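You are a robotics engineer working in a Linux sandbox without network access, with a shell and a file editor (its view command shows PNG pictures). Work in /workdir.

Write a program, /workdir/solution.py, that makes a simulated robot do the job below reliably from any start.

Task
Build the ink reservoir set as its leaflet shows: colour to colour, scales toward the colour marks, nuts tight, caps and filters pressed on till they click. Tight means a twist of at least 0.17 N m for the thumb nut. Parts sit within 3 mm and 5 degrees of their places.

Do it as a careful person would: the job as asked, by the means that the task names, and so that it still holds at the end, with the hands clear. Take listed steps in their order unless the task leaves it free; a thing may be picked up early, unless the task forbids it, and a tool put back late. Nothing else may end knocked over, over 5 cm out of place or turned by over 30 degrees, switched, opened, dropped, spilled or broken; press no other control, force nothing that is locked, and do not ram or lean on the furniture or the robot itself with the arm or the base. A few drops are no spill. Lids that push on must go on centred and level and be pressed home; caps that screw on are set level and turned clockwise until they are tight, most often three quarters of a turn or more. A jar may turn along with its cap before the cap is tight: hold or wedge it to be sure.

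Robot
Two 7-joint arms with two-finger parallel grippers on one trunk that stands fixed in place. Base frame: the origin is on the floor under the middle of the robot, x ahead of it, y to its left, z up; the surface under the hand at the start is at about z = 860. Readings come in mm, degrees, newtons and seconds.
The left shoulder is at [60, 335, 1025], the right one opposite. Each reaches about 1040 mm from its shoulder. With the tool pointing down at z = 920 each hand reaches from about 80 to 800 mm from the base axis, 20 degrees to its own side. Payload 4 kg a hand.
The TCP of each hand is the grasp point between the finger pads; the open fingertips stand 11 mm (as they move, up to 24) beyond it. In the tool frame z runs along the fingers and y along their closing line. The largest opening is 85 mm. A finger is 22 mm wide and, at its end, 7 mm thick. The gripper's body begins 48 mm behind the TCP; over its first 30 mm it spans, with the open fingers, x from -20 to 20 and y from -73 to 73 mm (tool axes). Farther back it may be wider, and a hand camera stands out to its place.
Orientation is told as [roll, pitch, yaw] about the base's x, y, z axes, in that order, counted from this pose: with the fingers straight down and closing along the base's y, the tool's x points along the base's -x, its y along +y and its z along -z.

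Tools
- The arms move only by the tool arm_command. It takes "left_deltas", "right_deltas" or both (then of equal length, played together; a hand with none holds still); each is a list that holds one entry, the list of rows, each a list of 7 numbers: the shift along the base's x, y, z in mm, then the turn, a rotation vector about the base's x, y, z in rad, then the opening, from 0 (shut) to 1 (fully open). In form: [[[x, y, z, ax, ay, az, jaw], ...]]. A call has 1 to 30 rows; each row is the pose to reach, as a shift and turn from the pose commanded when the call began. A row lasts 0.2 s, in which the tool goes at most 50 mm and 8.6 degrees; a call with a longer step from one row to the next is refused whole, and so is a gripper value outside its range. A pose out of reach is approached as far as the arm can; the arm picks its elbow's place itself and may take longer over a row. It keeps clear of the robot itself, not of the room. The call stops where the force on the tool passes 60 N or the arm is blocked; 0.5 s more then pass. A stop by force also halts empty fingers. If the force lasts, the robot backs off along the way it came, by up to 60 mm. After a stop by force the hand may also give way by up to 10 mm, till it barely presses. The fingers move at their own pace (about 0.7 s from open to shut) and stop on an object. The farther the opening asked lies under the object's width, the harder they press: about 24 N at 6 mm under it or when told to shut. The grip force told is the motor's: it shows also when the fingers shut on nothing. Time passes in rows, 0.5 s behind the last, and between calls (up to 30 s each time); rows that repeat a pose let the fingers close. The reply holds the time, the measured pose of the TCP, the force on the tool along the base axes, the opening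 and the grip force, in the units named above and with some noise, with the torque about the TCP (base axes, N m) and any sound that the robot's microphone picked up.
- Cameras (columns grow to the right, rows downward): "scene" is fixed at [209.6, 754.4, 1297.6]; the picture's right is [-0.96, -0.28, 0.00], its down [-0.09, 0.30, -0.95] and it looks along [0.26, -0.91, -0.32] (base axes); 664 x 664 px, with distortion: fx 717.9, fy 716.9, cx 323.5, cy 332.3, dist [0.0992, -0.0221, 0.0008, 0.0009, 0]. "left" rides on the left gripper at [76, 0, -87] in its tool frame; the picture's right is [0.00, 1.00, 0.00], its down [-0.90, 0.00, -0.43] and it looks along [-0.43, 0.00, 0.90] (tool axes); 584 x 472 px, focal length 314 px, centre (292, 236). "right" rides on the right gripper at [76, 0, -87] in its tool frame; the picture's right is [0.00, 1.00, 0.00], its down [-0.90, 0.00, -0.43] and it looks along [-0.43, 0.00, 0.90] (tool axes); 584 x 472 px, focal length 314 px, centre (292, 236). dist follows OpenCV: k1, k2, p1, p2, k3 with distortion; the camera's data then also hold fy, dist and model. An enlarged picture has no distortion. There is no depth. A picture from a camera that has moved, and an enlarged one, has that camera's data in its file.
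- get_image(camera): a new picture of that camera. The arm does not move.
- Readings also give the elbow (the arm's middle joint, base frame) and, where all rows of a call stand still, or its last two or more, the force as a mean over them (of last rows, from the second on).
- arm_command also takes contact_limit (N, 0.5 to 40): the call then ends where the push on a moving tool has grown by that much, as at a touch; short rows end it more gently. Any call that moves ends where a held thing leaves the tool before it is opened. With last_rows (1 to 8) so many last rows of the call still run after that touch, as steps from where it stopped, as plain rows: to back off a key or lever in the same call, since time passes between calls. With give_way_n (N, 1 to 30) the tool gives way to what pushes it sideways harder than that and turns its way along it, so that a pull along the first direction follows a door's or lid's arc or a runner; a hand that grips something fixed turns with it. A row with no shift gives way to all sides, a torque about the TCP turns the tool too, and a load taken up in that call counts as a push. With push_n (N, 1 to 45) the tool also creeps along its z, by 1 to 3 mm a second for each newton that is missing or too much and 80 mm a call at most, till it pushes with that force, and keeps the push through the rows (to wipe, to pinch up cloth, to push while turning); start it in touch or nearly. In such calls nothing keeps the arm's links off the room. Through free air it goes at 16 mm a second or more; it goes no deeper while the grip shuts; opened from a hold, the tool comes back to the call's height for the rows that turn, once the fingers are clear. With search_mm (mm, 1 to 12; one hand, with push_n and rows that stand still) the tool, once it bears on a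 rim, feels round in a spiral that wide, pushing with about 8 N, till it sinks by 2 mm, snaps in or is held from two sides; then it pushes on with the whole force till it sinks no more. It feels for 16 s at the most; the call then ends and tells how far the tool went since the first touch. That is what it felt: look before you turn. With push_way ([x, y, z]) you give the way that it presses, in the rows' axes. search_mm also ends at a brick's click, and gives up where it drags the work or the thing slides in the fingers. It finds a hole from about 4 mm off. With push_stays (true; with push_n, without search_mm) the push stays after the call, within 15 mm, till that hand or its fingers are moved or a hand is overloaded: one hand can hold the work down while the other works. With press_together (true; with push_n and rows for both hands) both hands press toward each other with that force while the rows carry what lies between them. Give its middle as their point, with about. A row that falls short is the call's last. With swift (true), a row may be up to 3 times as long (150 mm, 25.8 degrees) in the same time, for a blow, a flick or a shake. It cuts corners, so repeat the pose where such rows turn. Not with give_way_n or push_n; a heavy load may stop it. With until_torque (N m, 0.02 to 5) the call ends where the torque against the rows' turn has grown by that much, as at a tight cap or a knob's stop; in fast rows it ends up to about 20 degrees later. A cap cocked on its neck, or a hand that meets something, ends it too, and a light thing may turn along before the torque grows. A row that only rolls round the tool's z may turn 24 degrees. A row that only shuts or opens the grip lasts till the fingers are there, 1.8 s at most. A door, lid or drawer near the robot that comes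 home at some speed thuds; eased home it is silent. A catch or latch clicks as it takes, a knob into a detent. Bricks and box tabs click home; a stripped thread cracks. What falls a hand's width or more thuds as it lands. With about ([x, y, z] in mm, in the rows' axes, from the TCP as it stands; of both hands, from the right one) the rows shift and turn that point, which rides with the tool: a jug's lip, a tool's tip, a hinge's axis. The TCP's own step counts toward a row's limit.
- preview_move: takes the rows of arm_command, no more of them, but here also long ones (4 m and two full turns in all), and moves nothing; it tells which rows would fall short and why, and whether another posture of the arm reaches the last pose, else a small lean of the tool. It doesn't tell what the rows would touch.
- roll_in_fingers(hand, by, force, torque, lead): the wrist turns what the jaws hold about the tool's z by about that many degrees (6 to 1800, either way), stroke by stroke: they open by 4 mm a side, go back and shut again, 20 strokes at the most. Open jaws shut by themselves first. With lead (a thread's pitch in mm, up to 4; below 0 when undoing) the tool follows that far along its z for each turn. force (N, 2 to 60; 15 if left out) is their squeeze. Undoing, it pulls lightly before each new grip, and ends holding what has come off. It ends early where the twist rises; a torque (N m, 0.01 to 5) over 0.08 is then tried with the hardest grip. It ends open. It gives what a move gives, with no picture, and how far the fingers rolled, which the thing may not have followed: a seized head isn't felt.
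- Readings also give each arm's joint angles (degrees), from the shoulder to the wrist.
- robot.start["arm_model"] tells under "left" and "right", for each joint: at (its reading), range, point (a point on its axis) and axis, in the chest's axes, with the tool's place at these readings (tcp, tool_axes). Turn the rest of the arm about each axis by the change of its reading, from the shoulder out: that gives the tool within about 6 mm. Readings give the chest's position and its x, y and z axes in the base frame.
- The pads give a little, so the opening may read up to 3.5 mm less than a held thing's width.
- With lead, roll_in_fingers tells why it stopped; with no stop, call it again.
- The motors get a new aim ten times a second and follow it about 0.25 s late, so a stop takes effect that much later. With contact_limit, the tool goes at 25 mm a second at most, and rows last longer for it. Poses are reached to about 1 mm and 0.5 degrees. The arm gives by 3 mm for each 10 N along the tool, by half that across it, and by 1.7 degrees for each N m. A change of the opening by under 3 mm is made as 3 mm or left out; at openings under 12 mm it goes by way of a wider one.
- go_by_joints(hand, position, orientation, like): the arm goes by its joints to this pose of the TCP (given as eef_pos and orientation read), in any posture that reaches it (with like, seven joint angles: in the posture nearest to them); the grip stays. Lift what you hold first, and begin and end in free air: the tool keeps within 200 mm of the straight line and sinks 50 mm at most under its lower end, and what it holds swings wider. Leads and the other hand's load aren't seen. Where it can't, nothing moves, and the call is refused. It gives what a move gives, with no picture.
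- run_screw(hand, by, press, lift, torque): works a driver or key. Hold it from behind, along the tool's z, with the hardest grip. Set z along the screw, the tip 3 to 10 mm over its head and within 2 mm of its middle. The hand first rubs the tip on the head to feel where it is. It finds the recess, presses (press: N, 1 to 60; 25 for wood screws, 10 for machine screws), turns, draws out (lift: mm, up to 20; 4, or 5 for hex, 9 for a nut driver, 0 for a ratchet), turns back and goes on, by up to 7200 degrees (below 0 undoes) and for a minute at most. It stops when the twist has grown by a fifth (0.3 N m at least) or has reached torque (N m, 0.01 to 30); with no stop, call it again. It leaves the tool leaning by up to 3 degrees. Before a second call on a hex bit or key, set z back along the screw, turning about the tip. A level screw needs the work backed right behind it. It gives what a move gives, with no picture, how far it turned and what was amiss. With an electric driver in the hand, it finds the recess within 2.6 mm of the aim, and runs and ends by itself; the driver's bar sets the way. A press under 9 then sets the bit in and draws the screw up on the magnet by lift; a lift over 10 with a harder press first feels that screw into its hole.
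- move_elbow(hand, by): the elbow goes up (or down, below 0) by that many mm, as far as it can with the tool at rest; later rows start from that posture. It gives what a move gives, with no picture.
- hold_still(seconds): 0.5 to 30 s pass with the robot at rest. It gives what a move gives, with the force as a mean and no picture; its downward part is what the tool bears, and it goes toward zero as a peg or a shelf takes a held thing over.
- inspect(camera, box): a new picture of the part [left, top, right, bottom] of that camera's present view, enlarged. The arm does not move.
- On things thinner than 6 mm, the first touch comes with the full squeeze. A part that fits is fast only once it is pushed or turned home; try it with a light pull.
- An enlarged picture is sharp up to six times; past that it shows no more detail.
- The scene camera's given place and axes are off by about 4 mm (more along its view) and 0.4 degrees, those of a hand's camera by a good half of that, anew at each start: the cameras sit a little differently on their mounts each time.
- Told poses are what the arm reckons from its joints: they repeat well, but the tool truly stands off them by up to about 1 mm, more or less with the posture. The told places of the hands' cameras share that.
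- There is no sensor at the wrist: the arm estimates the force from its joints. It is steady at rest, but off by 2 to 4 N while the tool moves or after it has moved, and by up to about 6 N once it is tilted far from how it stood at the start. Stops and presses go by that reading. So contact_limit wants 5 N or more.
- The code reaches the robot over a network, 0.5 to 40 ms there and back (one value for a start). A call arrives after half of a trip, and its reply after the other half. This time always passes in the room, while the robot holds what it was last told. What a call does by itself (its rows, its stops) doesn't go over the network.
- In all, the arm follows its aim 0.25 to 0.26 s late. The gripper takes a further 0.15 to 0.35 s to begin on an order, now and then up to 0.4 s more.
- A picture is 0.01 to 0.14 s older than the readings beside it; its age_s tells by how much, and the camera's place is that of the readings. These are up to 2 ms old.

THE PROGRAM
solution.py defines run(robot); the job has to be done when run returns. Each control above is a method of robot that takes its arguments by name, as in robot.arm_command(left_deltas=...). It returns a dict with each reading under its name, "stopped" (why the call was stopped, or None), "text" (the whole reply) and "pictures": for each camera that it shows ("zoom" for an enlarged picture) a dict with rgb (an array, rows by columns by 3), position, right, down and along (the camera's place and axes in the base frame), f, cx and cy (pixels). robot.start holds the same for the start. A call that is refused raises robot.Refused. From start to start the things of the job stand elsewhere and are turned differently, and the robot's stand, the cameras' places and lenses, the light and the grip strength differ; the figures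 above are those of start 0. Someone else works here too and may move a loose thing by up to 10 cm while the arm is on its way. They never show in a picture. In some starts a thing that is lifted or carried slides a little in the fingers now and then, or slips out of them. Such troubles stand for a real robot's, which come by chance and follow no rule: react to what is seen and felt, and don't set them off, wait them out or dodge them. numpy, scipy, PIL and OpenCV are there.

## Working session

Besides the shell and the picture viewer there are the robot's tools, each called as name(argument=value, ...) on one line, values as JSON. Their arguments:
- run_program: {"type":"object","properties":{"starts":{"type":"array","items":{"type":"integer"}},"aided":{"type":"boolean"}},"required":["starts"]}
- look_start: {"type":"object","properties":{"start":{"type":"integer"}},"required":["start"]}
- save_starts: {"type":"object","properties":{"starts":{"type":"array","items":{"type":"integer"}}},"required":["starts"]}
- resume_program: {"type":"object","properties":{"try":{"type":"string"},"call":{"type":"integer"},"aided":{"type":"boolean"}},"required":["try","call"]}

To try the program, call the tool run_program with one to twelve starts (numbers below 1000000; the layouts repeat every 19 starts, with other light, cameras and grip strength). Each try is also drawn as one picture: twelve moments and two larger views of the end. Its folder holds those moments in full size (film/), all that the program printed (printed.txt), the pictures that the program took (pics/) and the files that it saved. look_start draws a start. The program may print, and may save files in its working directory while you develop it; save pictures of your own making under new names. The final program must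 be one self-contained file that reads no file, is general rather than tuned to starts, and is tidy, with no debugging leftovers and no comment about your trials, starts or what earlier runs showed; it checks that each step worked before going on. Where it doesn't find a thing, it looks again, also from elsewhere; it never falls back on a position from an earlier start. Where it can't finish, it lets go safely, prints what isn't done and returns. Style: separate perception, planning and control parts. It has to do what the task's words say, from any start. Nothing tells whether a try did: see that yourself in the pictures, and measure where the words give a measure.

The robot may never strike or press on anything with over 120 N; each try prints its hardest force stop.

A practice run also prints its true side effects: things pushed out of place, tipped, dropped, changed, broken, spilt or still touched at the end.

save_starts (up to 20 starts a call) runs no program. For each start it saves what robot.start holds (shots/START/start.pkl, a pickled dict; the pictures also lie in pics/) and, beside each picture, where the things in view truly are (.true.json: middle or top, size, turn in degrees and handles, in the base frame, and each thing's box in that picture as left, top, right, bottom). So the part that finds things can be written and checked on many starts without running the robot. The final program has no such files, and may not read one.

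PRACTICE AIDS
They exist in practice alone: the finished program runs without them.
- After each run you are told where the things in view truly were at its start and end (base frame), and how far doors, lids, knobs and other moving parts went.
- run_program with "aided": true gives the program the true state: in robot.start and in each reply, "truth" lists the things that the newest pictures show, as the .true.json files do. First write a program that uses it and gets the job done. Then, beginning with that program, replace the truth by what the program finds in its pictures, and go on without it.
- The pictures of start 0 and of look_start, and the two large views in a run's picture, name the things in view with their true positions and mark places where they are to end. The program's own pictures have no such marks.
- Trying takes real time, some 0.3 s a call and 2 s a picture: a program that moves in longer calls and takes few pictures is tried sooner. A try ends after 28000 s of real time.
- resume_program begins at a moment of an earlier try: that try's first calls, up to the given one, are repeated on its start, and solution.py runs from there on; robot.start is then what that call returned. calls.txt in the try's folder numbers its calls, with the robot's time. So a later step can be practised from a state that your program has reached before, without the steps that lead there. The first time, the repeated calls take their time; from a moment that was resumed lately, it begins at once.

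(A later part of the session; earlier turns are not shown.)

```bash
cd /workdir && cat src/70_job.py
```

```text
# ======================================================================================
# The job: handling the parts, and the leaflet's steps
# ======================================================================================

class Handler(Bench):
    """Takes parts, carries them and sets them down."""

    def __init__(self, robot):
        super().__init__(robot)
        self.attempts = Counter()
        self.first_grip = None      # how the held part sat at first, and the opening that it gave

    def plan(self, part, places, ways=transfers):
        """A cheap transfer of the part to one of the places that has routes, or None.

        After failures it tries other grips, and makes do with less and less room.
        """
        failures, found = max(self.attempts[part] - 2, 0), []
        scenery = self.world.scenery(without=[part])
        plans = (islice(ways(part, places, scenery, self.arm.side, slack), 12)
                 for slack in sorted({0.0, min(0.5 * failures, 2.5)}))
        for plan in chain.from_iterable(plans):
            grip = plan.grip
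            over_pick = shifted(plan.pick, clearing(part, grip, plan.pick))
            over_place = shifted(plan.place, UP * hover_height(part.kind))
            if (self.route(grip.side, self.arms[grip.side].pose, over_pick, grip.coming)
                    and self.route(grip.side, plan.pick, over_place, grip.width, part, grip.held)):
                found.append(plan)
            if len(found) > failures % 4:
                break
        return found[-1] if found else None

    def approach(self, part, plan):
        """Goes over the part and looks at it; returns the grip's pose, or None if the plan no longer suits."""
        arm, grip, before = self.use(plan.grip.side), plan.grip, part.pose
        over = shifted(plan.pick, clearing(part, grip, plan.pick))
        hidden = view_cost(over, moved(before, UP * part.kind.size[2]), self.world.things(without=[part])) > 1
        if hidden and self.stand_to_see(part.middle, [arm.side], distance=190) and not self.stays(part):
            return None
        arm.set_fingers(min(arm.opening, grip.coming))
        self.travel(arm, over)
        arm.set_fingers(grip.coming)
        arm.wait()
        if not hidden and not self.stays(part):
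            return None
        pick = displacement(part.kind, before, part.pose) @ plan.pick
        fits = pick_cost(part, grip, pick, self.world.scenery(without=[part]), slack=0.7) is not None
        return pick if fits else None

    def stays(self, part):
        """Looks at the part and around it; returns whether it is still about where it was."""
        before = part.pose
        self.check(part)
        self.look_around(known=part)
        return part.pose is not None and difference(part.kind, before, part.pose) < 5

    def take(self, part, grip, pick):
        """Comes straight in on the part and shuts the fingers on it."""
        arm, way_out = self.arm, clearing(part, grip, pick)
        arm.settle(shifted(pick, way_out))
        left = arm.feel(pick[:3, 3], -unit(way_out), 10)
        if left > 1.5:
            arm.draw_back(way_out - left * unit(way_out))
            raise Trouble(f"the fingers met something beside the {part}")
        arm.set_fingers(0.0 if grip.rough else part.kind.squeeze)
        arm.wait()
        part.forget()
        if not (arm.gripping and (-16 if grip.rough else -4.5) < arm.width - grip.width < 2.5):
            arm.set_fingers(max(grip.coming, arm.width + 4))
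            arm.draw_back(way_out)
            raise Trouble(f"the fingers did not get the {part} right")
        part.grip = grip
        self.see_held(part, lifted=False)

    def see_held(self, part, lifted=True):
        """Notes how the part now sits in the fingers. A small one that has slid far is better taken anew."""
        arm, kind = self.arm, part.kind
        if not arm.gripping:
            raise Trouble(f"the {part} has slipped out of the fingers")
        if part.grip.rough:
            return
        middle = moved(arm.pose @ part.grip.held, UP * kind.size[2] / 2)
        view = arm.picture(middle, 0.5 * max(kind.size) + 14).among(self.world.things().near(middle, 200))
        sighting = fit_held(view, part, arm.pose, arm.width, lifted)
        if sighting.score > LIKELY:
            part.grip = part.grip._replace(held=sighting.pose)
        now = part.grip._replace(width=arm.width)
        first = self.first_grip = self.first_grip if lifted else now
        slid = kind.round and self.attempts[part] < 4 and difference(kind, first.held, now.held) > 2.8
        if slid or abs(now.width - first.width) > kind.give:
            part.grip, self.first_grip = part.grip._replace(width=max(arm.width, part.grip.width)), now
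            raise Trouble(f"the {part} has shifted in the fingers")

    def carry(self, part, places, plan=None):
        """Carries the held part to just over one of the places, minding slips; returns its pose when placed."""
        arm = self.arm
        held, place = (plan.grip.held, plan.place) if plan else (None, None)
        for _ in range(6):
            if held is None or difference(part.kind, held, part.grip.held) > 2.5:
                choice = best_place(part, part.grip, places, self.world.scenery(), slack=1.2)
                if choice is None:
                    raise Trouble(f"the {part} cannot be set down as it is held")
                held, place = part.grip.held, choice[1]
            over = shifted(place, UP * hover_height(part.kind))
            route = self.route(arm.side, arm.pose, over, part.grip.width, part, part.grip.held)
            if route is None:
                raise Trouble(f"there is no way to carry the {part}")
            for waypoint in route:
                arm.follow([waypoint], 26)
                self.see_held(part)
                if difference(part.kind, held, part.grip.held) > 2.5:
                    break
            else:
                return place @ held
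        raise Trouble(f"the {part} keeps sliding in the fingers")

    def let_go(self, part):
        """Opens the fingers and rises; the part stays where it is."""
        arm, grip = self.arm, part.grip._replace(endwise=False)
        part.forget()
        part.pose = arm.pose @ grip.held
        self.last_seen[part] = part.middle
        arm.set_fingers(grip.leaving)
        arm.draw_back(clearing(part, grip, arm.pose))
        arm.wait()

    def table_places(self, part):
        return resting_places(part, self.world.spare_spots(), self.world.scenery(without=[part]))

    def put_down(self, part, plan=None):
        """Sets the held part down on the table."""
        place = self.carry(part, self.table_places(part), plan) @ inverse(part.grip.held)
        self.arm.settle(shifted(place, UP * hover_height(part.kind)))
        self.arm.lower(place[2, 3] - 0.5, 6)
        self.let_go(part)
        self.check(part)

    def set_aside(self, part):
        """Moves a loose part to a free spot, nearer to upright if it is not; returns whether there was a way."""
        plan = self.plan(part, self.table_places(part))
        if plan is None and part.kind.round:
            plan = self.plan(part, self.table_places(part), rough_transfers)
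        pick = self.approach(part, plan) if plan else None
        if pick is not None:
            self.take(part, plan.grip, pick)
            self.put_down(part, plan)
        return plan is not None

    def free(self, part):
        """Makes a part that cannot go straight to its seat easier to take."""
        neighbours = [(other.shape.at(other.pose).distance(part.middle[None])[0], index, other)
                      for index, other in enumerate(self.world.loose()) if other is not part]
        for other in [part] + [other for gap, _, other in sorted(neighbours) if gap < max(part.kind.size) + 60]:
            if self.set_aside(other):
                return
        self.look_again(part)
        raise Trouble(f"there is no way to take the {part}")

    def look_again(self, part):
        """Looks at a part from elsewhere, and forgets it unless two views agree on it."""
        if self.stand_to_see(part.middle, avoid=[view.eye for view in part.views], distance=220):
            if self.check(part) and len(part.views) < 2:
                part.forget()
            self.look_around()

    def leave(self, part):
        """Sets the held part down on whatever lies straight under it."""
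        foot = np.concatenate(part.shape.at(self.arm.pose @ part.grip.held).corners())[:, 2].min()
        self.arm.lower(self.arm.pose[2, 3] - foot + self.world.levels().min(), 6)
        self.let_go(part)
        self.check(part)

    def recover(self):
        """Frees the hand after a step that failed."""
        arm = self.arm
        self.reset_stalled()
        for part, release in product(self.world.parts, (self.put_down, self.put_down, self.leave)):
            for _ in range(2 if part.grip else 0):
                arm.wait()
            if part.grip and not arm.gripping:
                part.forget()
                self.last_seen[part] = np.r_[arm.pose[:2, 3], self.world.carrier[2, 3]]
            elif part.grip:
                try:
                    release(part)
                except Trouble as trouble:
                    print(f"Still holding the {part}: {trouble}.")


class Builder(Handler):
    """Goes through the leaflet."""

    ATTEMPTS = 30

    def candidates(self, kind, slot):
        """The parts that may go to this slot; if one is there already, that one alone."""
        parts = [part for part in self.world.of_kind(kind) if part.paint == slot or part.paint not in INKS]
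        return [part for part in parts if part.slot == slot] or [part for part in parts if not part.fitted]

    def undone(self):
        """For each stage in turn, its kind and the slots still to be done."""
        stages = [(kind, [slot for slot in slots if not any(part.fast for part in self.candidates(kind, slot))])
                  for kind, slots in STAGES]
        return [(kind, slots) for kind, slots in stages if slots]

    def build(self):
        while self.undone():
            kind, slots = self.undone()[0]
            self.attempts[kind] += 1
            if self.attempts[kind] > self.ATTEMPTS:
                raise Trouble(f"a {kind.name} will not go to its place")
            try:
                self.recover()
                self.account_for_reservoirs()
                if not self.clear_ahead(kind):
                    self.advance(kind, slots)
            except Trouble as trouble:
                self.attempts[kind] += 8 * isinstance(trouble, Lost)
                print(f"Trying again: {trouble}.")

    def find(self, part):
        if not self.seek(part):
            raise Lost(f"the {part} is not to be found")

    def account_for_reservoirs(self):
        """Makes sure of where the reservoirs are, since they stand tall enough to be in the hands' way."""
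        for part in self.world.of_kind(RESERVOIR) * 2:
            if part.pose is None:
                self.find(part)
            if lean(part.pose) > 40 and len(part.views) < 2:
                self.look_again(part)

    def clear_ahead(self, kind):
        """Moves a later part that lies on the set or that the reservoirs would wall in; tells if there was one."""
        scenery = self.world.finished().scenery()
        for part in self.world.loose():
            if part.kind is not kind and self.attempts[part] < 7 and (
                    self.world.lies_on_set(part.middle) or (kind is RESERVOIR and not is_handy(part, scenery))):
                self.attempts[part] += 1
                self.free(part)
                return True
        return False

    def choose(self, kind, slots):
        """The part and slot to do next, with the transfer if there is one."""
        def pairs():
            return [(part, slot) for slot in slots for part in self.candidates(kind, slot) if part.pose is not None]

        if not pairs():
            self.find(max(self.candidates(kind, slots[0]), key=lambda part: part in self.last_seen))
        if not pairs():
            raise Trouble(f"a {kind.name} has gone astray")
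        for part, slot in pairs():
            if self.sits(part, slot) or self.is_cocked(part, slot):
                return part, slot, None
        options, astray = [], [pair for pair in pairs() if self.world.lies_on_set(pair[0].middle)]
        for part, slot in sorted(astray or pairs(), key=lambda pair: self.attempts[pair[0]]):
            if all(part is not tried for _, tried, _, _ in options):
                places = seat_places(kind, self.world.seat(kind, slot))
                plan = self.plan(part, places) if lean(part.pose) < 40 else None
                options.append(((plan.cost if plan else 1e3) + 3 * self.attempts[part], part, slot, plan))
                if options[-1][0] < (6 if kind.round else 1.5):
                    break
        return min(options, key=lambda option: option[0])[1:]

    def advance(self, kind, slots):
        """Fits one more part of this kind, or clears the way for that."""
        part, slot, plan = self.choose(kind, slots)
        cocked = self.is_cocked(part, slot)
        self.attempts[part] += 1
        self.last_seen[part] = part.middle
        if not (cocked or self.sits(part, slot)):
            if plan is None:
                return self.free(part)
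            if kind is RESERVOIR and self.attempts[part] % 3 == 0:
                self.confirm(*self.candidates(SEAL, slot), slot)
            pick = self.approach(part, plan)
            if pick is None:
                return
            self.take(part, plan.grip, pick)
            self.insert(part, slot, plan)
        elif part.fitted:
            self.confirm(part, slot)
        part.slot = slot
        if kind is NUT:
            self.tighten(part)
        elif cocked or (kind.clicks and not part.fast):
            self.press(part)
        part.fast = True

    def sits(self, part, slot):
        """Whether the part is on its seat, home or not. Its height and lean tell that better than its place."""
        error = inverse(self.world.seat(part.kind, slot)) @ part.pose
        aside = 0 if part.kind is SEAL else 2.5
        error[:3, 3] -= np.clip(error[:3, 3], (-aside, -aside, -part.kind.thread), (aside, aside, 0))
        return difference(part.kind, np.eye(4), error) < 3

    def is_cocked(self, part, slot):
        """Whether the part is a seal that has caught on its spigot, so that a press may still take it home."""
        offset = moved(inverse(self.world.seat(part.kind, slot)), part.middle)
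        return (part.kind is SEAL and self.attempts[part] % 4 < 3 and not self.sits(part, slot)
                and np.hypot(*offset[:2]) < 4.5 and lean(part.pose) < 35)

    def align(self, part, slot):
        """Looks at what the part goes on; returns the motion by which that lies off its noted place."""
        arm, world = self.arm, self.world
        seat = world.seat(part.kind, slot)
        owner = world.reservoir(slot) if part.kind in (CAP, FILTER) else None
        shape, pose = (owner.shape, owner.pose) if owner else (carrier_shape(), world.carrier)
        others = world.things(without=[owner or "carrier"]) + part.shape.at(arm.pose @ part.grip.held)
        view = arm.picture(moved(seat, UP * part.kind.entry), 45 if owner or part.kind is NUT else 75).among(others)
        starts = [pose, world.seat(RESERVOIR, slot)] if owner else [pose]
        fit = max((fit_shape([view], shape, start, (1.5, 1.5, 0.1, 0, 0, 0.1)) for start in starts),
                  key=lambda fit: fit.support)
        if fit.support < 0.25:
            return np.eye(4)
        if owner:
            owner.pose = fit.pose
        else:
            world.move_carrier(fit.pose)
        return fit.pose @ inverse(pose)

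    def insert(self, part, slot, plan):
        """Carries the held part to its seat, sets it on and lets go. A click, or else a look, shows that it is on."""
        arm, kind = self.arm, part.kind
        for last_try in (False, False, True):
            goal = self.carry(part, seat_places(kind, self.world.seat(kind, slot)), plan)
            place = self.align(part, slot) @ goal @ inverse(part.grip.held)
            plan = plan._replace(grip=part.grip, place=place)
            arm.settle(shifted(place, UP * (kind.entry + 4)))
            level = place[2, 3]
            if kind.clicks and self.click_on(kind, level):
                self.let_go(part)
                part.pose, part.fast = self.world.seat(kind, slot), True
                return
            is_on = (last_try and -2 < arm.pose[2, 3] - level < 4) if kind.clicks else self.set_on(kind, level)
            if is_on:
                self.let_go(part)
                self.confirm(part, slot)
                return
            arm.rise(level + hover_height(kind) - arm.pose[2, 3])
            arm.wait()
            self.see_held(part)
        raise Trouble(f"the {part} does not go on")

    def set_on(self, kind, level):
        """Lowers the held part, feeling round if it catches; returns whether the tool got down to this level."""
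        self.arm.lower(level - (3.5 if kind is RESERVOIR else 0.5), min(kind.push, 10))
        if self.arm.pose[2, 3] > level + (1.5 if kind is SEAL else 2.5):
            self.arm.push(kind.push, search=2 if kind is NUT else 3)
        return self.arm.pose[2, 3] < level + 2.5

    def click_on(self, kind, level):
        """Lowers the held part and pushes it home, feeling round if need be; returns whether it clicked."""
        arm, clicks = self.arm, self.arm.clicks
        arm.lower(level - 0.5, 10)
        for force, search in ((kind.push, None), (kind.push, 4), (kind.push + 3, None)):
            if arm.clicks == clicks and (search or -3 < arm.pose[2, 3] - level < 4.8):
                arm.push(force, 2, search)
        return arm.clicks > clicks

    def confirm(self, part, slot):
        """Checks by eye that the part is on its seat, a nut as far down its thread as it has been run."""
        seat, eyes = self.world.seat(part.kind, slot), []
        if part.fitted:
            seat = shifted(seat, UP * np.clip(part.pose[2, 3] - seat[2, 3], -part.kind.thread, 0))
        expected = displacement(part.kind, part.pose, seat) @ part.pose
        for _ in range(3):
            part.pose = expected
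            sighting = see_seated(self.close_look(part), part)
            if sighting.score > SURE:
                part.pose = sighting.pose
                if self.sits(part, slot):
                    return
            eyes.append(self.arm.eye)
            self.stand_to_see(moved(seat, UP * part.kind.size[2]), avoid=eyes, distance=200)
        self.last_seen[part], part.slot, part.fast = part.middle, None, False
        self.check(part)
        raise Trouble(f"the {part} is not on its seat")

    def press(self, part):
        """Presses a part home with the shut fingertips."""
        scenery, seat, options = self.world.scenery(without=[part]), self.world.seat(part.kind, part.slot), []
        for cost, grip in pressing_grips(part.kind):
            choice = best_place(part, grip, seat_places(part.kind, seat), scenery)
            options += [(cost + choice[0] + (grip.side != self.arm.side), grip.side, choice[1])] if choice else []
        if not options:
            raise Trouble(f"the {part} cannot be pressed")
        _, side, pose = min(options, key=lambda option: option[0])
        arm = self.use(side)
        arm.set_fingers(0.0)
        self.travel(arm, shifted(pose, UP * 20))
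        arm.settle(shifted(pose, UP * 14))
        touched = arm.lower(pose[2, 3] - 4, 8) > 0.5
        for share in (0.4, 0.7, 1) if touched else ():
            arm.push(share * FIRM_PUSH, 1.6)
        arm.rise(25)
        arm.set_fingers(part.kind.size[0] + 9)
        self.confirm(part, part.slot)
        if not touched:
            raise Trouble(f"the fingertips missed the {part}")

    def tighten(self, nut):
        """Runs a nut down its stud stroke by stroke, and on until it holds against the hardest grip."""
        home = self.world.seat(NUT, nut.slot) @ frame(-UP * THREAD)
        strokes = screw_strokes(home, self.world.scenery(without=[nut]), self.arm.side)
        if not strokes:
            raise Trouble("a nut cannot be reached")
        stroke = strokes[0]
        self.surround(nut, stroke)
        needed = 360 * (max(nut.pose[2, 3] - home[2, 3], 0) / PITCH + 1.2)
        for turned in np.arange(0, needed + 720, stroke.arc):
            resisted = self.turn(nut, stroke, home[2, 3], testing=turned >= needed - stroke.arc)
            if resisted:
                break
            self.arm.twist(nut.pose[:3, 3], stroke.arc)
        self.arm.rise(22)
        self.arm.wait()
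        self.confirm(nut, nut.slot)
        if not resisted:
            raise Trouble("a nut does not come tight")

    def surround(self, nut, stroke):
        """Brings the open fingers down round a nut that sits on its stud."""
        arm = self.use(stroke.side)
        arm.set_fingers(STROKE_OPENING)
        self.travel(arm, shifted(stroke.start(nut), UP * 22))
        arm.wait()
        sighting = see_seated(self.close_look(nut), nut)
        if sighting.score > LIKELY:
            nut.pose = frame([*sighting.pose[:2, 3], nut.pose[2, 3]])
        arm.settle(shifted(stroke.start(nut), UP * 20))
        if arm.lower(stroke.start(nut)[2, 3], 10) > 1.5:
            raise Trouble("the fingers met something beside a nut")

    def turn(self, nut, stroke, floor, testing):
        """One stroke on the nut, ending with open fingers; if `testing`, tells whether it felt tight."""
        arm, centre = self.arm, nut.pose[:3, 3]
        sink = np.clip(centre[2] - floor, 0, PITCH * stroke.arc / 360)
        arm.settle(stroke.start(nut))
        try:
            arm.set_fingers(0.0)
            if abs(arm.width - NUT.size[0]) > 2.5:
                raise Trouble("the fingers did not get a nut right")
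            left = arm.twist(centre, -stroke.arc, sink, TIGHT_TWIST if testing else None)
            if left:
                arm.twist(centre, left)
        finally:
            arm.set_fingers(STROKE_OPENING)
        nut.pose = shifted(nut.pose, -UP * sink)
        return bool(left)

    def finish(self):
        """Lets go of whatever is held and draws the hands back from the set."""
        self.recover()
        for arm in sorted(self.arms.values(), key=lambda arm: arm is not self.arm):
            try:
                self.travel(arm, tool_pose((410, 230 * SIDES[arm.side], 1150), 0))
            except Trouble as trouble:
                print(f"Could not withdraw: {trouble}.")


def run(robot):
    builder = Builder(robot)
    try:
        builder.get_to_know()
        builder.build()
    except Exception as error:      # whatever it was, the hands have to let go and draw back
        print(f"Giving up: {error!r}.")
    builder.finish()
    for kind, slots in builder.undone():
        print(f"Not done: {len(slots)} x {kind.name}.")
```

run_program(starts=[109,111,97,107,108,95,100,102,104,110,112,113], aided=false)

```text
start 109: the program ran to its end; ended at 1590 s after 982 calls; force stops 0; side effects: none; picture: runs/045_start109/film.png
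truly, at the start (base frame, mm): port seal middle [411.0, 79.0, 865.0], turned -6.0 degrees; black reservoir middle [616.0, 135.0, 910.0], turned -96.0 degrees; port seal middle [402.0, -147.0, 865.0], turned 134.0 degrees; blue reservoir middle [545.0, 131.0, 910.0], turned 21.0 degrees; port seal middle [541.0, -261.0, 871.0], turned 37.0 degrees; pink reservoir middle [643.0, 214.0, 910.0], turned -177.0 degrees; port seal middle [592.0, -291.0, 871.0], turned 35.0 degrees; yellow reservoir middle [480.0, 218.0, 910.0], turned -56.0 degrees; strap bar middle [461.0, -50.0, 878.0], turned -90.0 degrees; thumb nut middle [653.0, -221.0, 873.0], turned 67.0 degrees; thumb nut middle [402.0, -31.0, 867.0], turned -11.0 degrees; black filler cap middle [440.0, -241.0, 873.0], turned 168.0 degrees; blue filler cap middle [497.0, -174.0, 873.0], turned -28.0 degrees; pink filler cap middle [480.0, -215.0, 873.0], turned -107.0 degrees; yellow filler cap middle [689.0, -156.0, 867.0], turned 42.0 degrees; black vent filter middle [660.0, -284.0, 876.0], turned -81.0 degrees
truly, at the end (base frame, mm): black reservoir middle [605.0, 24.0, 915.0], turned -90.0 degrees; blue reservoir middle [605.0, -25.0, 915.0], turned -90.0 degrees; pink reservoir middle [605.0, -75.0, 915.0], turned -90.0 degrees; yellow reservoir middle [605.0, -125.0, 915.0], turned -90.0 degrees; strap bar middle [609.0, -51.0, 947.0], turned -90.0 degrees; thumb nut middle [609.0, -166.0, 958.0], turned -79.0 degrees; thumb nut middle [608.0, 66.0, 958.0], turned -35.0 degrees; black filler cap middle [589.0, 24.0, 950.0], turned -12.0 degrees; blue filler cap middle [589.0, -25.0, 950.0], turned -57.0 degrees; pink filler cap middle [589.0, -74.0, 950.0], turned -92.0 degrees; yellow filler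 cap middle [589.0, -125.0, 950.0], turned 57.0 degrees; black vent filter middle [625.0, 24.0, 962.0], turned -96.0 degrees; blue vent filter middle [625.0, -25.0, 962.0], turned 132.0 degrees; pink vent filter middle [625.0, -75.0, 962.0], turned -127.0 degrees; yellow vent filter middle [625.0, -125.0, 962.0], turned 37.0 degrees; teal t-shirt middle [558.0, 380.0, 882.0], its own corners (two of the hem, then the upper outer ends) [[507.0, 357.0, 863.0], [562.0, 386.0, 862.0], [590.0, 318.0, 861.0], [514.0, 495.0, 861.0]], the middle of its top edge [603.0, 415.0, 862.0], 22% lying open
Trying again: the strap bar cannot be set down as it is held.

start 111: the program ran to its end; ended at 1607 s after 1053 calls; force stops 0; side effects: none; picture: runs/045_start111/film.png
truly, at the start (base frame, mm): port seal middle [719.0, -296.0, 871.0], turned 22.0 degrees; black reservoir middle [716.0, 85.0, 910.0], turned -96.0 degrees; port seal middle [618.0, -75.0, 871.0], turned -90.0 degrees; blue reservoir middle [630.0, 78.0, 910.0], turned 98.0 degrees; port seal middle [597.0, -181.0, 871.0], turned 6.0 degrees; pink reservoir middle [716.0, 165.0, 910.0], turned -88.0 degrees; port seal middle [637.0, -189.0, 871.0], turned 158.0 degrees; yellow reservoir middle [613.0, 139.0, 910.0], turned -98.0 degrees; strap bar middle [561.0, -100.0, 878.0], turned -90.0 degrees; thumb nut middle [717.0, -365.0, 873.0], turned 178.0 degrees; thumb nut middle [506.0, -121.0, 867.0], turned 140.0 degrees; black filler cap middle [580.0, -376.0, 873.0], turned -10.0 degrees; blue filler cap middle [620.0, -335.0, 873.0], turned 155.0 degrees; pink filler cap middle [629.0, -143.0, 873.0], turned 147.0 degrees; yellow filler cap middle [665.0, -380.0, 873.0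], turned -64.0 degrees; black vent filter middle [782.0, -324.0, 870.0], turned 149.0 degrees
truly, at the end (base frame, mm): black reservoir middle [705.0, -24.0, 915.0], turned -90.0 degrees; blue reservoir middle [705.0, -74.0, 915.0], turned -90.0 degrees; pink reservoir middle [705.0, -125.0, 915.0], turned -90.0 degrees; yellow reservoir middle [705.0, -174.0, 915.0], turned -90.0 degrees; strap bar middle [708.0, -100.0, 947.0], turned -90.0 degrees; thumb nut middle [708.0, -215.0, 958.0], turned 144.0 degrees; thumb nut middle [709.0, 17.0, 958.0], turned 76.0 degrees; black filler cap middle [689.0, -24.0, 950.0], turned 4.0 degrees; blue filler cap middle [688.0, -74.0, 950.0], turned 154.0 degrees; pink filler cap middle [688.0, -124.0, 950.0], turned 147.0 degrees; yellow filler cap middle [688.0, -174.0, 950.0], turned 11.0 degrees; black vent filter middle [725.0, -24.0, 962.0], turned -167.0 degrees; blue vent filter middle [725.0, -74.0, 962.0], turned 148.0 degrees; pink vent filter middle [725.0, -125.0, 962.0], turned -55.0 degrees; yellow vent filter middle [725.0, -175.0, 962.0], turned 20.0 degrees; teal t-shirt middle [658.0, 330.0, 882.0], its own corners (two of the hem, then the upper outer ends) [[607.0, 307.0, 863.0], [662.0, 336.0, 862.0], [690.0, 268.0, 861.0], [614.0, 445.0, 861.0]], the middle of its top edge [703.0, 365.0, 862.0], 22% lying open

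start 97: the program ran to its end; ended at 1486 s after 1009 calls; force stops 0; side effects: none; picture: runs/045_start97/film.png
truly, at the start (base frame, mm): port seal middle [572.0, -237.0, 871.0], turned 176.0 degrees; black reservoir middle [666.0, 85.0, 910.0], turned -96.0 degrees; port seal middle [586.0, -141.0, 871.0], turned 21.0 degrees; blue reservoir middle [556.0, 85.0, 910.0], turned -92.0 degrees; port seal middle [457.0, 38.0, 865.0], turned 70.0 degrees; pink reservoir middle [638.0, 170.0, 910.0], turned 151.0 degrees; port seal middle [562.0, 19.0, 871.0], turned -19.0 degrees; yellow reservoir middle [529.0, 154.0, 910.0], turned -129.0 degrees; strap bar middle [511.0, -100.0, 878.0], turned -90.0 degrees; thumb nut middle [627.0, -347.0, 873.0], turned -90.0 degrees; thumb nut middle [577.0, -386.0, 873.0], turned -90.0 degrees; black filler cap middle [521.0, -382.0, 873.0], turned 92.0 degrees; blue filler cap middle [699.0, -344.0, 873.0], turned 39.0 degrees; pink filler cap middle [590.0, -295.0, 873.0], turned -151.0 degrees; yellow filler cap middle [446.0, -364.0, 867.0], turned 36.0 degrees; black vent filter middle [459.0, -63.0, 870.0], turned -122.0 degrees
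truly, at the end (base frame, mm): black reservoir middle [655.0, -25.0, 915.0], turned -90.0 degrees; blue reservoir middle [655.0, -74.0, 915.0], turned -90.0 degrees; pink reservoir middle [655.0, -124.0, 915.0], turned -90.0 degrees; yellow reservoir middle [655.0, -174.0, 915.0], turned -90.0 degrees; strap bar middle [658.0, -99.0, 947.0], turned -90.0 degrees; thumb nut middle [658.0, -216.0, 958.0], turned -160.0 degrees; thumb nut middle [659.0, 16.0, 958.0], turned 165.0 degrees; black filler cap middle [639.0, -25.0, 950.0], turned 167.0 degrees; blue filler cap middle [639.0, -74.0, 950.0], turned 40.0 degrees; pink filler cap middle [638.0, -124.0, 950.0], turned -179.0 degrees; yellow filler cap middle [638.0, -174.0, 950.0], turned 36.0 degrees; black vent filter middle [675.0, -25.0, 962.0], turned -92.0 degrees; blue vent filter middle [675.0, -74.0, 962.0], turned -20.0 degrees; pink vent filter middle [675.0, -124.0, 962.0], turned -137.0 degrees; yellow vent filter middle [675.0, -174.0, 962.0], turned 71.0 degrees; teal t-shirt middle [608.0, 330.0, 882.0], its own corners (two of the hem, then the upper outer ends) [[557.0, 307.0, 863.0], [612.0, 336.0, 862.0], [640.0, 268.0, 861.0], [564.0, 445.0, 861.0]], the middle of its top edge [653.0, 365.0, 862.0], 22% lying open
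Trying again: the fingers did not get the thumb nut right.

start 107: the program ran to its end; ended at 1539 s after 971 calls; force stops 0; side effects: none; picture: runs/045_start107/film.png
truly, at the start (base frame, mm): port seal middle [741.0, 14.0, 865.0], turned -133.0 degrees; black reservoir middle [626.0, 26.0, 910.0], turned 153.0 degrees; port seal middle [494.0, 146.0, 871.0], turned 123.0 degrees; blue reservoir middle [526.0, 28.0, 910.0], turned 44.0 degrees; port seal middle [731.0, -447.0, 868.0], turned -36.0 degrees; pink reservoir middle [666.0, 115.0, 910.0], turned -88.0 degrees; port seal middle [452.0, -350.0, 865.0], turned 77.0 degrees; yellow reservoir middle [556.0, 115.0, 910.0], turned -84.0 degrees; strap bar middle [511.0, -150.0, 878.0], turned -90.0 degrees; thumb nut middle [740.0, -82.0, 867.0], turned 1.0 degrees; thumb nut middle [451.0, -123.0, 867.0], turned -109.0 degrees; black filler cap middle [592.0, -422.0, 873.0], turned -92.0 degrees; blue filler cap middle [572.0, -286.0, 873.0], turned 89.0 degrees; pink filler cap middle [704.0, -315.0, 873.0], turned -95.0 degrees; yellow filler cap middle [534.0, -350.0, 873.0], turned -13.0 degrees; black vent filter middle [573.0, -253.0, 876.0], turned -97.0 degrees
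truly, at the end (base frame, mm): port seal middle [654.0, -124.0, 876.0], turned -47.0 degrees; black reservoir middle [655.0, -74.0, 915.0], turned -90.0 degrees; port seal middle [655.0, -174.0, 876.0], turned 88.0 degrees; blue reservoir middle [655.0, -124.0, 915.0], turned -90.0 degrees; pink reservoir middle [655.0, -174.0, 915.0], turned -90.0 degrees; yellow reservoir middle [655.0, -224.0, 915.0], turned -90.0 degrees; strap bar middle [659.0, -150.0, 947.0], turned -90.0 degrees; thumb nut middle [659.0, -265.0, 958.0], turned 123.0 degrees; thumb nut middle [659.0, -33.0, 958.0], turned -164.0 degrees; black filler cap middle [638.0, -74.0, 950.0], turned -92.0 degrees; blue filler cap middle [639.0, -124.0, 950.0], turned 44.0 degrees; pink filler cap middle [639.0, -174.0, 950.0], turned -80.0 degrees; yellow filler cap middle [639.0, -224.0, 950.0], turned -13.0 degrees; black vent filter middle [675.0, -74.0, 962.0], turned -130.0 degrees; blue vent filter middle [675.0, -124.0, 962.0], turned -84.0 degrees; pink vent filter middle [675.0, -174.0, 962.0], turned 100.0 degrees

start 108: the program ran to its end; ended at 1727 s after 1037 calls; force stops 0; side effects: none; picture: runs/045_start108/film.png
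truly, at the start (base frame, mm): port seal middle [732.0, 189.0, 865.0], turned 117.0 degrees; black reservoir middle [666.0, 85.0, 910.0], turned -96.0 degrees; port seal middle [549.0, 25.0, 871.0], turned 119.0 degrees; blue reservoir middle [556.0, 85.0, 910.0], turned -92.0 degrees; port seal middle [514.0, -304.0, 871.0], turned -75.0 degrees; pink reservoir middle [666.0, 165.0, 910.0], turned -88.0 degrees; port seal middle [487.0, -362.0, 871.0], turned -104.0 degrees; yellow reservoir middle [517.0, 161.0, 910.0], turned -61.0 degrees; strap bar middle [511.0, -100.0, 878.0], turned -90.0 degrees; thumb nut middle [631.0, -371.0, 873.0], turned -30.0 degrees; thumb nut middle [554.0, -382.0, 873.0], turned -36.0 degrees; black filler cap middle [700.0, -301.0, 873.0], turned 178.0 degrees; blue filler cap middle [569.0, -33.0, 873.0], turned 2.0 degrees; pink filler cap middle [735.0, -232.0, 867.0], turned -123.0 degrees; yellow filler cap middle [701.0, -394.0, 873.0], turned 20.0 degrees; black vent filter middle [465.0, -272.0, 870.0], turned -135.0 degrees
truly, at the end (base frame, mm): black reservoir middle [655.0, -24.0, 915.0], turned -90.0 degrees; blue reservoir middle [655.0, -74.0, 915.0], turned -90.0 degrees; pink reservoir middle [655.0, -125.0, 915.0], turned -90.0 degrees; yellow reservoir middle [655.0, -176.0, 915.0], turned -90.0 degrees; strap bar middle [657.0, -100.0, 947.0], turned -90.0 degrees; thumb nut middle [658.0, 16.0, 958.0], turned -56.0 degrees; thumb nut middle [658.0, -216.0, 958.0], turned -91.0 degrees; black filler cap middle [638.0, -24.0, 950.0], turned 179.0 degrees; blue filler cap middle [638.0, -74.0, 950.0], turned 1.0 degrees; pink filler cap middle [638.0, -125.0, 950.0], turned 57.0 degrees; yellow filler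 cap middle [638.0, -176.0, 950.0], turned 64.0 degrees; black vent filter middle [675.0, -24.0, 962.0], turned -135.0 degrees; blue vent filter middle [675.0, -74.0, 962.0], turned 101.0 degrees; pink vent filter middle [675.0, -125.0, 962.0], turned -6.0 degrees; yellow vent filter middle [675.0, -176.0, 962.0], turned 178.0 degrees; teal t-shirt middle [608.0, 330.0, 882.0], its own corners (two of the hem, then the upper outer ends) [[557.0, 307.0, 863.0], [612.0, 336.0, 862.0], [640.0, 268.0, 861.0], [564.0, 445.0, 861.0]], the middle of its top edge [653.0, 365.0, 862.0], 22% lying open

start 95: the program ran to its end; ended at 1465 s after 937 calls; force stops 0; side effects: none; picture: runs/045_start95/film.png
truly, at the start (base frame, mm): port seal middle [402.0, 18.0, 865.0], turned -92.0 degrees; black reservoir middle [633.0, 133.0, 910.0], turned 165.0 degrees; port seal middle [411.0, -75.0, 868.0], turned -106.0 degrees; blue reservoir middle [459.0, 139.0, 910.0], turned 26.0 degrees; port seal middle [532.0, -47.0, 871.0], turned -104.0 degrees; pink reservoir middle [616.0, 215.0, 910.0], turned -88.0 degrees; port seal middle [505.0, -266.0, 871.0], turned -104.0 degrees; yellow reservoir middle [536.0, 199.0, 910.0], turned 31.0 degrees; strap bar middle [461.0, -50.0, 878.0], turned -90.0 degrees; thumb nut middle [690.0, -313.0, 867.0], turned -104.0 degrees; thumb nut middle [688.0, -263.0, 867.0], turned -62.0 degrees; black filler cap middle [637.0, -291.0, 873.0], turned 162.0 degrees; blue filler cap middle [508.0, -181.0, 873.0], turned -35.0 degrees; pink filler cap middle [572.0, -299.0, 873.0], turned 170.0 degrees; yellow filler cap middle [442.0, -320.0, 873.0], turned -103.0 degrees; black vent filter middle [411.0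, -182.0, 870.0], turned -23.0 degrees
truly, at the end (base frame, mm): port seal middle [605.0, 24.0, 876.0], turned -4.0 degrees; black reservoir middle [605.0, 25.0, 915.0], turned -90.0 degrees; blue reservoir middle [605.0, -24.0, 915.0], turned -90.0 degrees; pink reservoir middle [605.0, -75.0, 915.0], turned -90.0 degrees; yellow reservoir middle [604.0, -125.0, 915.0], turned -90.0 degrees; strap bar middle [608.0, -49.0, 947.0], turned -90.0 degrees; thumb nut middle [608.0, -166.0, 958.0], turned 86.0 degrees; thumb nut middle [608.0, 66.0, 958.0], turned -98.0 degrees; black filler cap middle [589.0, 25.0, 950.0], turned 162.0 degrees; blue filler cap middle [588.0, -24.0, 950.0], turned -20.0 degrees; pink filler cap middle [588.0, -75.0, 950.0], turned -161.0 degrees; yellow filler cap middle [588.0, -125.0, 950.0], turned 76.0 degrees; black vent filter middle [625.0, 25.0, 962.0], turned -38.0 degrees; blue vent filter middle [625.0, -24.0, 962.0], turned -63.0 degrees; pink vent filter middle [625.0, -75.0, 962.0], turned -138.0 degrees; yellow vent filter middle [624.0, -125.0, 962.0], turned -51.0 degrees
Trying again: the strap bar cannot be set down as it is held.

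start 100: the program ran to its end; ended at 1384 s after 889 calls; force stops 0; side effects: none; picture: runs/045_start100/film.png
truly, at the start (base frame, mm): port seal middle [405.0, 203.0, 865.0], turned -101.0 degrees; black reservoir middle [616.0, 135.0, 910.0], turned -96.0 degrees; port seal middle [522.0, -145.0, 871.0], turned 18.0 degrees; blue reservoir middle [517.0, 76.0, 910.0], turned -172.0 degrees; port seal middle [599.0, -247.0, 871.0], turned -33.0 degrees; pink reservoir middle [616.0, 215.0, 910.0], turned -88.0 degrees; port seal middle [452.0, 120.0, 871.0], turned 11.0 degrees; yellow reservoir middle [525.0, 192.0, 910.0], turned -43.0 degrees; strap bar middle [461.0, -50.0, 878.0], turned -90.0 degrees; thumb nut middle [658.0, -336.0, 873.0], turned -4.0 degrees; thumb nut middle [551.0, -238.0, 873.0], turned -23.0 degrees; black filler cap middle [537.0, -321.0, 873.0], turned 31.0 degrees; blue filler cap middle [498.0, -24.0, 873.0], turned 98.0 degrees; pink filler cap middle [436.0, -332.0, 873.0], turned -104.0 degrees; yellow filler cap middle [596.0, -303.0, 873.0], turned -173.0 degrees; black vent filter middle [478.0, -297.0, 876.0], turned 130.0 degrees
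truly, at the end (base frame, mm): black reservoir middle [605.0, 25.0, 915.0], turned -90.0 degrees; blue reservoir middle [604.0, -25.0, 915.0], turned -90.0 degrees; pink reservoir middle [605.0, -75.0, 915.0], turned -90.0 degrees; yellow reservoir middle [604.0, -125.0, 915.0], turned -90.0 degrees; strap bar middle [607.0, -50.0, 947.0], turned -90.0 degrees; thumb nut middle [608.0, 66.0, 958.0], turned 93.0 degrees; thumb nut middle [608.0, -166.0, 958.0], turned -46.0 degrees; black filler cap middle [588.0, 25.0, 950.0], turned 32.0 degrees; blue filler cap middle [588.0, -24.0, 950.0], turned 100.0 degrees; pink filler cap middle [588.0, -75.0, 950.0], turned 73.0 degrees; yellow filler cap middle [587.0, -125.0, 950.0], turned 157.0 degrees; black vent filter middle [625.0, 25.0, 962.0], turned 129.0 degrees; blue vent filter middle [624.0, -25.0, 962.0], turned -96.0 degrees; pink vent filter middle [625.0, -75.0, 962.0], turned -55.0 degrees; yellow vent filter middle [624.0, -125.0, 962.0], turned 164.0 degrees; teal t-shirt middle [558.0, 380.0, 882.0], its own corners (two of the hem, then the upper outer ends) [[507.0, 357.0, 863.0], [562.0, 386.0, 862.0], [590.0, 318.0, 861.0], [514.0, 495.0, 861.0]], the middle of its top edge [603.0, 415.0, 862.0], 22% lying open

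start 102: the program ran to its end; ended at 1419 s after 933 calls; force stops 0; side effects: none; picture: runs/045_start102/film.png
truly, at the start (base frame, mm): port seal middle [532.0, -78.0, 871.0], turned 131.0 degrees; black reservoir middle [616.0, 135.0, 910.0], turned -96.0 degrees; port seal middle [507.0, -221.0, 871.0], turned -153.0 degrees; blue reservoir middle [525.0, 93.0, 910.0], turned 169.0 degrees; port seal middle [531.0, -173.0, 871.0], turned 72.0 degrees; pink reservoir middle [605.0, 205.0, 910.0], turned -124.0 degrees; port seal middle [567.0, -332.0, 871.0], turned -21.0 degrees; yellow reservoir middle [458.0, 196.0, 910.0], turned -21.0 degrees; strap bar middle [461.0, -50.0, 878.0], turned -90.0 degrees; thumb nut middle [402.0, -244.0, 867.0], turned 89.0 degrees; thumb nut middle [495.0, -331.0, 873.0], turned -90.0 degrees; black filler cap middle [525.0, -28.0, 873.0], turned 82.0 degrees; blue filler cap middle [401.0, -72.0, 867.0], turned -25.0 degrees; pink filler cap middle [691.0, -340.0, 867.0], turned -120.0 degrees; yellow filler cap middle [611.0, -288.0, 873.0], turned 93.0 degrees; black vent filter middle [410.0, 29.0, 870.0], turned 103.0 degrees
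truly, at the end (base frame, mm): black reservoir middle [605.0, 25.0, 915.0], turned -90.0 degrees; blue reservoir middle [605.0, -25.0, 915.0], turned -90.0 degrees; pink reservoir middle [605.0, -76.0, 915.0], turned -90.0 degrees; yellow reservoir middle [605.0, -125.0, 915.0], turned -90.0 degrees; strap bar middle [609.0, -51.0, 947.0], turned -90.0 degrees; thumb nut middle [608.0, 66.0, 958.0], turned 68.0 degrees; thumb nut middle [608.0, -166.0, 958.0], turned -143.0 degrees; black filler cap middle [589.0, 25.0, 950.0], turned 82.0 degrees; blue filler cap middle [589.0, -25.0, 950.0], turned -26.0 degrees; pink filler cap middle [589.0, -76.0, 950.0], turned -119.0 degrees; yellow filler cap middle [589.0, -125.0, 950.0], turned 94.0 degrees; black vent filter middle [625.0, 25.0, 962.0], turned 132.0 degrees; blue vent filter middle [625.0, -25.0, 962.0], turned -141.0 degrees; pink vent filter middle [625.0, -76.0, 962.0], turned -143.0 degrees; yellow vent filter middle [625.0, -125.0, 962.0], turned -177.0 degrees; teal t-shirt middle [558.0, 380.0, 882.0], its own corners (two of the hem, then the upper outer ends) [[507.0, 357.0, 863.0], [562.0, 386.0, 862.0], [590.0, 318.0, 861.0], [514.0, 495.0, 861.0]], the middle of its top edge [603.0, 415.0, 862.0], 22% lying open
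Trying again: the strap bar cannot be set down as it is held.

start 104: the program ran to its end; ended at 1527 s after 959 calls; force stops 0; side effects: none; picture: runs/045_start104/film.png
truly, at the start (base frame, mm): port seal middle [555.0, -297.0, 871.0], turned 7.0 degrees; black reservoir middle [616.0, 135.0, 910.0], turned -96.0 degrees; port seal middle [689.0, 114.0, 865.0], turned -105.0 degrees; blue reservoir middle [499.0, 117.0, 910.0], turned 92.0 degrees; port seal middle [682.0, 228.0, 865.0], turned 16.0 degrees; pink reservoir middle [588.0, 218.0, 910.0], turned 125.0 degrees; port seal middle [408.0, -153.0, 865.0], turned -73.0 degrees; yellow reservoir middle [506.0, 215.0, 910.0], turned -84.0 degrees; strap bar middle [461.0, -50.0, 878.0], turned -90.0 degrees; thumb nut middle [685.0, -182.0, 867.0], turned 102.0 degrees; thumb nut middle [466.0, -342.0, 873.0], turned 154.0 degrees; black filler cap middle [454.0, -241.0, 873.0], turned 8.0 degrees; blue filler cap middle [402.0, -335.0, 867.0], turned 138.0 degrees; pink filler cap middle [689.0, 2.0, 867.0], turned 27.0 degrees; yellow filler cap middle [690.0, -285.0, 867.0], turned 33.0 degrees; black vent filter middle [498.0, -92.0, 876.0], turned 91.0 degrees
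truly, at the end (base frame, mm): black reservoir middle [605.0, 26.0, 915.0], turned -90.0 degrees; blue reservoir middle [605.0, -24.0, 915.0], turned -90.0 degrees; pink reservoir middle [605.0, -74.0, 915.0], turned -90.0 degrees; yellow reservoir middle [605.0, -124.0, 915.0], turned -90.0 degrees; strap bar middle [609.0, -50.0, 947.0], turned -90.0 degrees; thumb nut middle [609.0, -166.0, 958.0], turned 31.0 degrees; thumb nut middle [609.0, 66.0, 958.0], turned -142.0 degrees; black filler cap middle [589.0, 26.0, 950.0], turned 8.0 degrees; blue filler cap middle [589.0, -25.0, 950.0], turned 138.0 degrees; pink filler cap middle [589.0, -74.0, 950.0], turned -152.0 degrees; yellow filler cap middle [589.0, -124.0, 950.0], turned 33.0 degrees; black vent filter middle [625.0, 26.0, 962.0], turned 91.0 degrees; blue vent filter middle [625.0, -24.0, 962.0], turned -91.0 degrees; pink vent filter middle [625.0, -74.0, 962.0], turned -3.0 degrees; yellow vent filter middle [625.0, -124.0, 962.0], turned -11.0 degrees; teal t-shirt middle [558.0, 380.0, 882.0], its own corners (two of the hem, then the upper outer ends) [[507.0, 357.0, 863.0], [562.0, 386.0, 862.0], [590.0, 318.0, 861.0], [514.0, 495.0, 861.0]], the middle of its top edge [603.0, 415.0, 862.0], 22% lying open

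start 110: the program ran to its end; ended at 1600 s after 991 calls; force stops 0; side effects: none; picture: runs/045_start110/film.png
truly, at the start (base frame, mm): port seal middle [690.0, 202.0, 865.0], turned 106.0 degrees; black reservoir middle [616.0, 135.0, 910.0], turned -96.0 degrees; port seal middle [403.0, 110.0, 865.0], turned -36.0 degrees; blue reservoir middle [484.0, 132.0, 910.0], turned -116.0 degrees; port seal middle [686.0, -242.0, 865.0], turned 115.0 degrees; pink reservoir middle [616.0, 215.0, 910.0], turned -88.0 degrees; port seal middle [681.0, -177.0, 868.0], turned -130.0 degrees; yellow reservoir middle [506.0, 215.0, 910.0], turned -84.0 degrees; strap bar middle [461.0, -50.0, 878.0], turned -90.0 degrees; thumb nut middle [655.0, -346.0, 873.0], turned -138.0 degrees; thumb nut middle [459.0, -221.0, 873.0], turned -41.0 degrees; black filler cap middle [512.0, 19.0, 873.0], turned 130.0 degrees; blue filler cap middle [565.0, -230.0, 873.0], turned 125.0 degrees; pink filler cap middle [609.0, -306.0, 873.0], turned -102.0 degrees; yellow filler cap middle [534.0, -333.0, 873.0], turned 28.0 degrees; black vent filter middle [678.0, -99.0, 870.0], turned -141.0 degrees
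truly, at the end (base frame, mm): black reservoir middle [605.0, 25.0, 915.0], turned -90.0 degrees; blue reservoir middle [605.0, -24.0, 915.0], turned -90.0 degrees; pink reservoir middle [604.0, -74.0, 915.0], turned -90.0 degrees; yellow reservoir middle [605.0, -124.0, 915.0], turned -90.0 degrees; strap bar middle [608.0, -50.0, 947.0], turned -90.0 degrees; thumb nut middle [608.0, -166.0, 958.0], turned 15.0 degrees; thumb nut middle [608.0, 66.0, 958.0], turned -64.0 degrees; black filler cap middle [588.0, 26.0, 950.0], turned 132.0 degrees; blue filler cap middle [588.0, -24.0, 950.0], turned -147.0 degrees; pink filler cap middle [588.0, -74.0, 950.0], turned -102.0 degrees; yellow filler cap middle [588.0, -124.0, 950.0], turned -74.0 degrees; black vent filter middle [625.0, 25.0, 962.0], turned 68.0 degrees; blue vent filter middle [625.0, -24.0, 962.0], turned 145.0 degrees; pink vent filter middle [624.0, -74.0, 962.0], turned 154.0 degrees; yellow vent filter middle [625.0, -124.0, 962.0], turned -118.0 degrees; teal t-shirt middle [558.0, 380.0, 882.0], its own corners (two of the hem, then the upper outer ends) [[507.0, 357.0, 863.0], [562.0, 386.0, 862.0], [590.0, 318.0, 861.0], [514.0, 495.0, 861.0]], the middle of its top edge [603.0, 415.0, 862.0], 22% lying open
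Trying again: the right arm was stopped in row 5 (right hand): the held thing left the tool; the commanded pose is now the measured one.
Trying again: the yellow filler cap has shifted in the fingers.

start 112: the program ran to its end; ended at 1840 s after 1150 calls; force stops 0; side effects: none; picture: runs/045_start112/film.png
truly, at the start (base frame, mm): port seal middle [438.0, 141.0, 871.0], turned 179.0 degrees; black reservoir middle [616.0, 135.0, 910.0], turned -96.0 degrees; port seal middle [409.0, 84.0, 865.0], turned -39.0 degrees; blue reservoir middle [506.0, 135.0, 910.0], turned -92.0 degrees; port seal middle [521.0, 52.0, 871.0], turned 7.0 degrees; pink reservoir middle [635.0, 221.0, 910.0], turned -96.0 degrees; port seal middle [436.0, -252.0, 871.0], turned -107.0 degrees; yellow reservoir middle [506.0, 215.0, 910.0], turned -84.0 degrees; strap bar middle [461.0, -50.0, 878.0], turned -90.0 degrees; thumb nut middle [689.0, -333.0, 867.0], turned -19.0 degrees; thumb nut middle [452.0, -342.0, 873.0], turned -150.0 degrees; black filler cap middle [378.0, -20.0, 867.0], turned 94.0 degrees; blue filler cap middle [687.0, -281.0, 867.0], turned 47.0 degrees; pink filler cap middle [688.0, -96.0, 867.0], turned -111.0 degrees; yellow filler cap middle [653.0, -221.0, 873.0], turned -154.0 degrees; black vent filter middle [499.0, -164.0, 876.0], turned -112.0 degrees
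truly, at the end (base frame, mm): black reservoir middle [605.0, 25.0, 915.0], turned -90.0 degrees; blue reservoir middle [605.0, -25.0, 915.0], turned -90.0 degrees; pink reservoir middle [605.0, -76.0, 915.0], turned -90.0 degrees; yellow reservoir middle [605.0, -125.0, 915.0], turned -90.0 degrees; strap bar middle [609.0, -49.0, 947.0], turned -90.0 degrees; thumb nut middle [608.0, 66.0, 958.0], turned -54.0 degrees; thumb nut middle [608.0, -166.0, 958.0], turned 128.0 degrees; black filler cap middle [588.0, 25.0, 950.0], turned 158.0 degrees; blue filler cap middle [588.0, -25.0, 950.0], turned 47.0 degrees; pink filler cap middle [588.0, -76.0, 950.0], turned 68.0 degrees; yellow filler cap middle [588.0, -125.0, 950.0], turned -140.0 degrees; black vent filter middle [625.0, 25.0, 962.0], turned -96.0 degrees; blue vent filter middle [625.0, -25.0, 962.0], turned 126.0 degrees; pink vent filter middle [625.0, -76.0, 962.0], turned 43.0 degrees; yellow vent filter middle [625.0, -125.0, 962.0], turned 152.0 degrees; teal t-shirt middle [558.0, 380.0, 882.0], its own corners (two of the hem, then the upper outer ends) [[507.0, 357.0, 863.0], [562.0, 386.0, 862.0], [590.0, 318.0, 861.0], [514.0, 495.0, 861.0]], the middle of its top edge [603.0, 415.0, 862.0], 22% lying open
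Trying again: the pink filler cap has shifted in the fingers.
Trying again: the black filler cap has shifted in the fingers.
Still holding the black filler cap: the black filler cap cannot be set down as it is held.
Still holding the black filler cap: the black filler cap cannot be set down as it is held.

start 113: the program ran to its end; ended at 1758 s after 1027 calls; force stops 0; side effects: none; picture: runs/045_start113/film.png
truly, at the start (base frame, mm): port seal middle [691.0, 171.0, 865.0], turned 26.0 degrees; black reservoir middle [616.0, 135.0, 910.0], turned -96.0 degrees; port seal middle [445.0, 229.0, 871.0], turned -11.0 degrees; blue reservoir middle [511.0, 82.0, 910.0], turned 6.0 degrees; port seal middle [435.0, 147.0, 871.0], turned -74.0 degrees; pink reservoir middle [592.0, 205.0, 910.0], turned 69.0 degrees; port seal middle [534.0, -62.0, 871.0], turned 42.0 degrees; yellow reservoir middle [506.0, 215.0, 910.0], turned -84.0 degrees; strap bar middle [461.0, -50.0, 878.0], turned -90.0 degrees; thumb nut middle [638.0, -299.0, 873.0], turned 49.0 degrees; thumb nut middle [571.0, -219.0, 873.0], turned -152.0 degrees; black filler cap middle [405.0, -374.0, 867.0], turned -176.0 degrees; blue filler cap middle [405.0, -175.0, 867.0], turned -67.0 degrees; pink filler cap middle [616.0, -247.0, 873.0], turned 17.0 degrees; yellow filler cap middle [543.0, -338.0, 873.0], turned 151.0 degrees; black vent filter middle [467.0, -331.0, 876.0], turned -54.0 degrees
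truly, at the end (base frame, mm): black reservoir middle [605.0, 26.0, 915.0], turned -90.0 degrees; blue reservoir middle [605.0, -24.0, 915.0], turned -90.0 degrees; pink reservoir middle [605.0, -75.0, 915.0], turned -90.0 degrees; yellow reservoir middle [603.0, -124.0, 915.0], turned -90.0 degrees; strap bar middle [607.0, -50.0, 947.0], turned -90.0 degrees; thumb nut middle [608.0, 66.0, 958.0], turned 26.0 degrees; thumb nut middle [608.0, -166.0, 958.0], turned -178.0 degrees; black filler cap middle [588.0, 26.0, 950.0], turned 128.0 degrees; blue filler cap middle [588.0, -24.0, 950.0], turned -67.0 degrees; pink filler cap middle [588.0, -75.0, 950.0], turned 47.0 degrees; yellow filler cap middle [587.0, -124.0, 950.0], turned -118.0 degrees; black vent filter middle [625.0, 26.0, 962.0], turned -40.0 degrees; blue vent filter middle [625.0, -24.0, 962.0], turned 40.0 degrees; pink vent filter middle [625.0, -75.0, 962.0], turned 11.0 degrees; yellow vent filter middle [623.0, -124.0, 962.0], turned 29.0 degrees; teal t-shirt middle [558.0, 380.0, 882.0], its own corners (two of the hem, then the upper outer ends) [[507.0, 357.0, 863.0], [562.0, 386.0, 862.0], [590.0, 318.0, 861.0], [514.0, 495.0, 861.0]], the middle of its top edge [603.0, 415.0, 862.0], 22% lying open
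Trying again: the right arm was stopped in row 16 (right hand): the held thing left the tool; the commanded pose is now the measured one.
```

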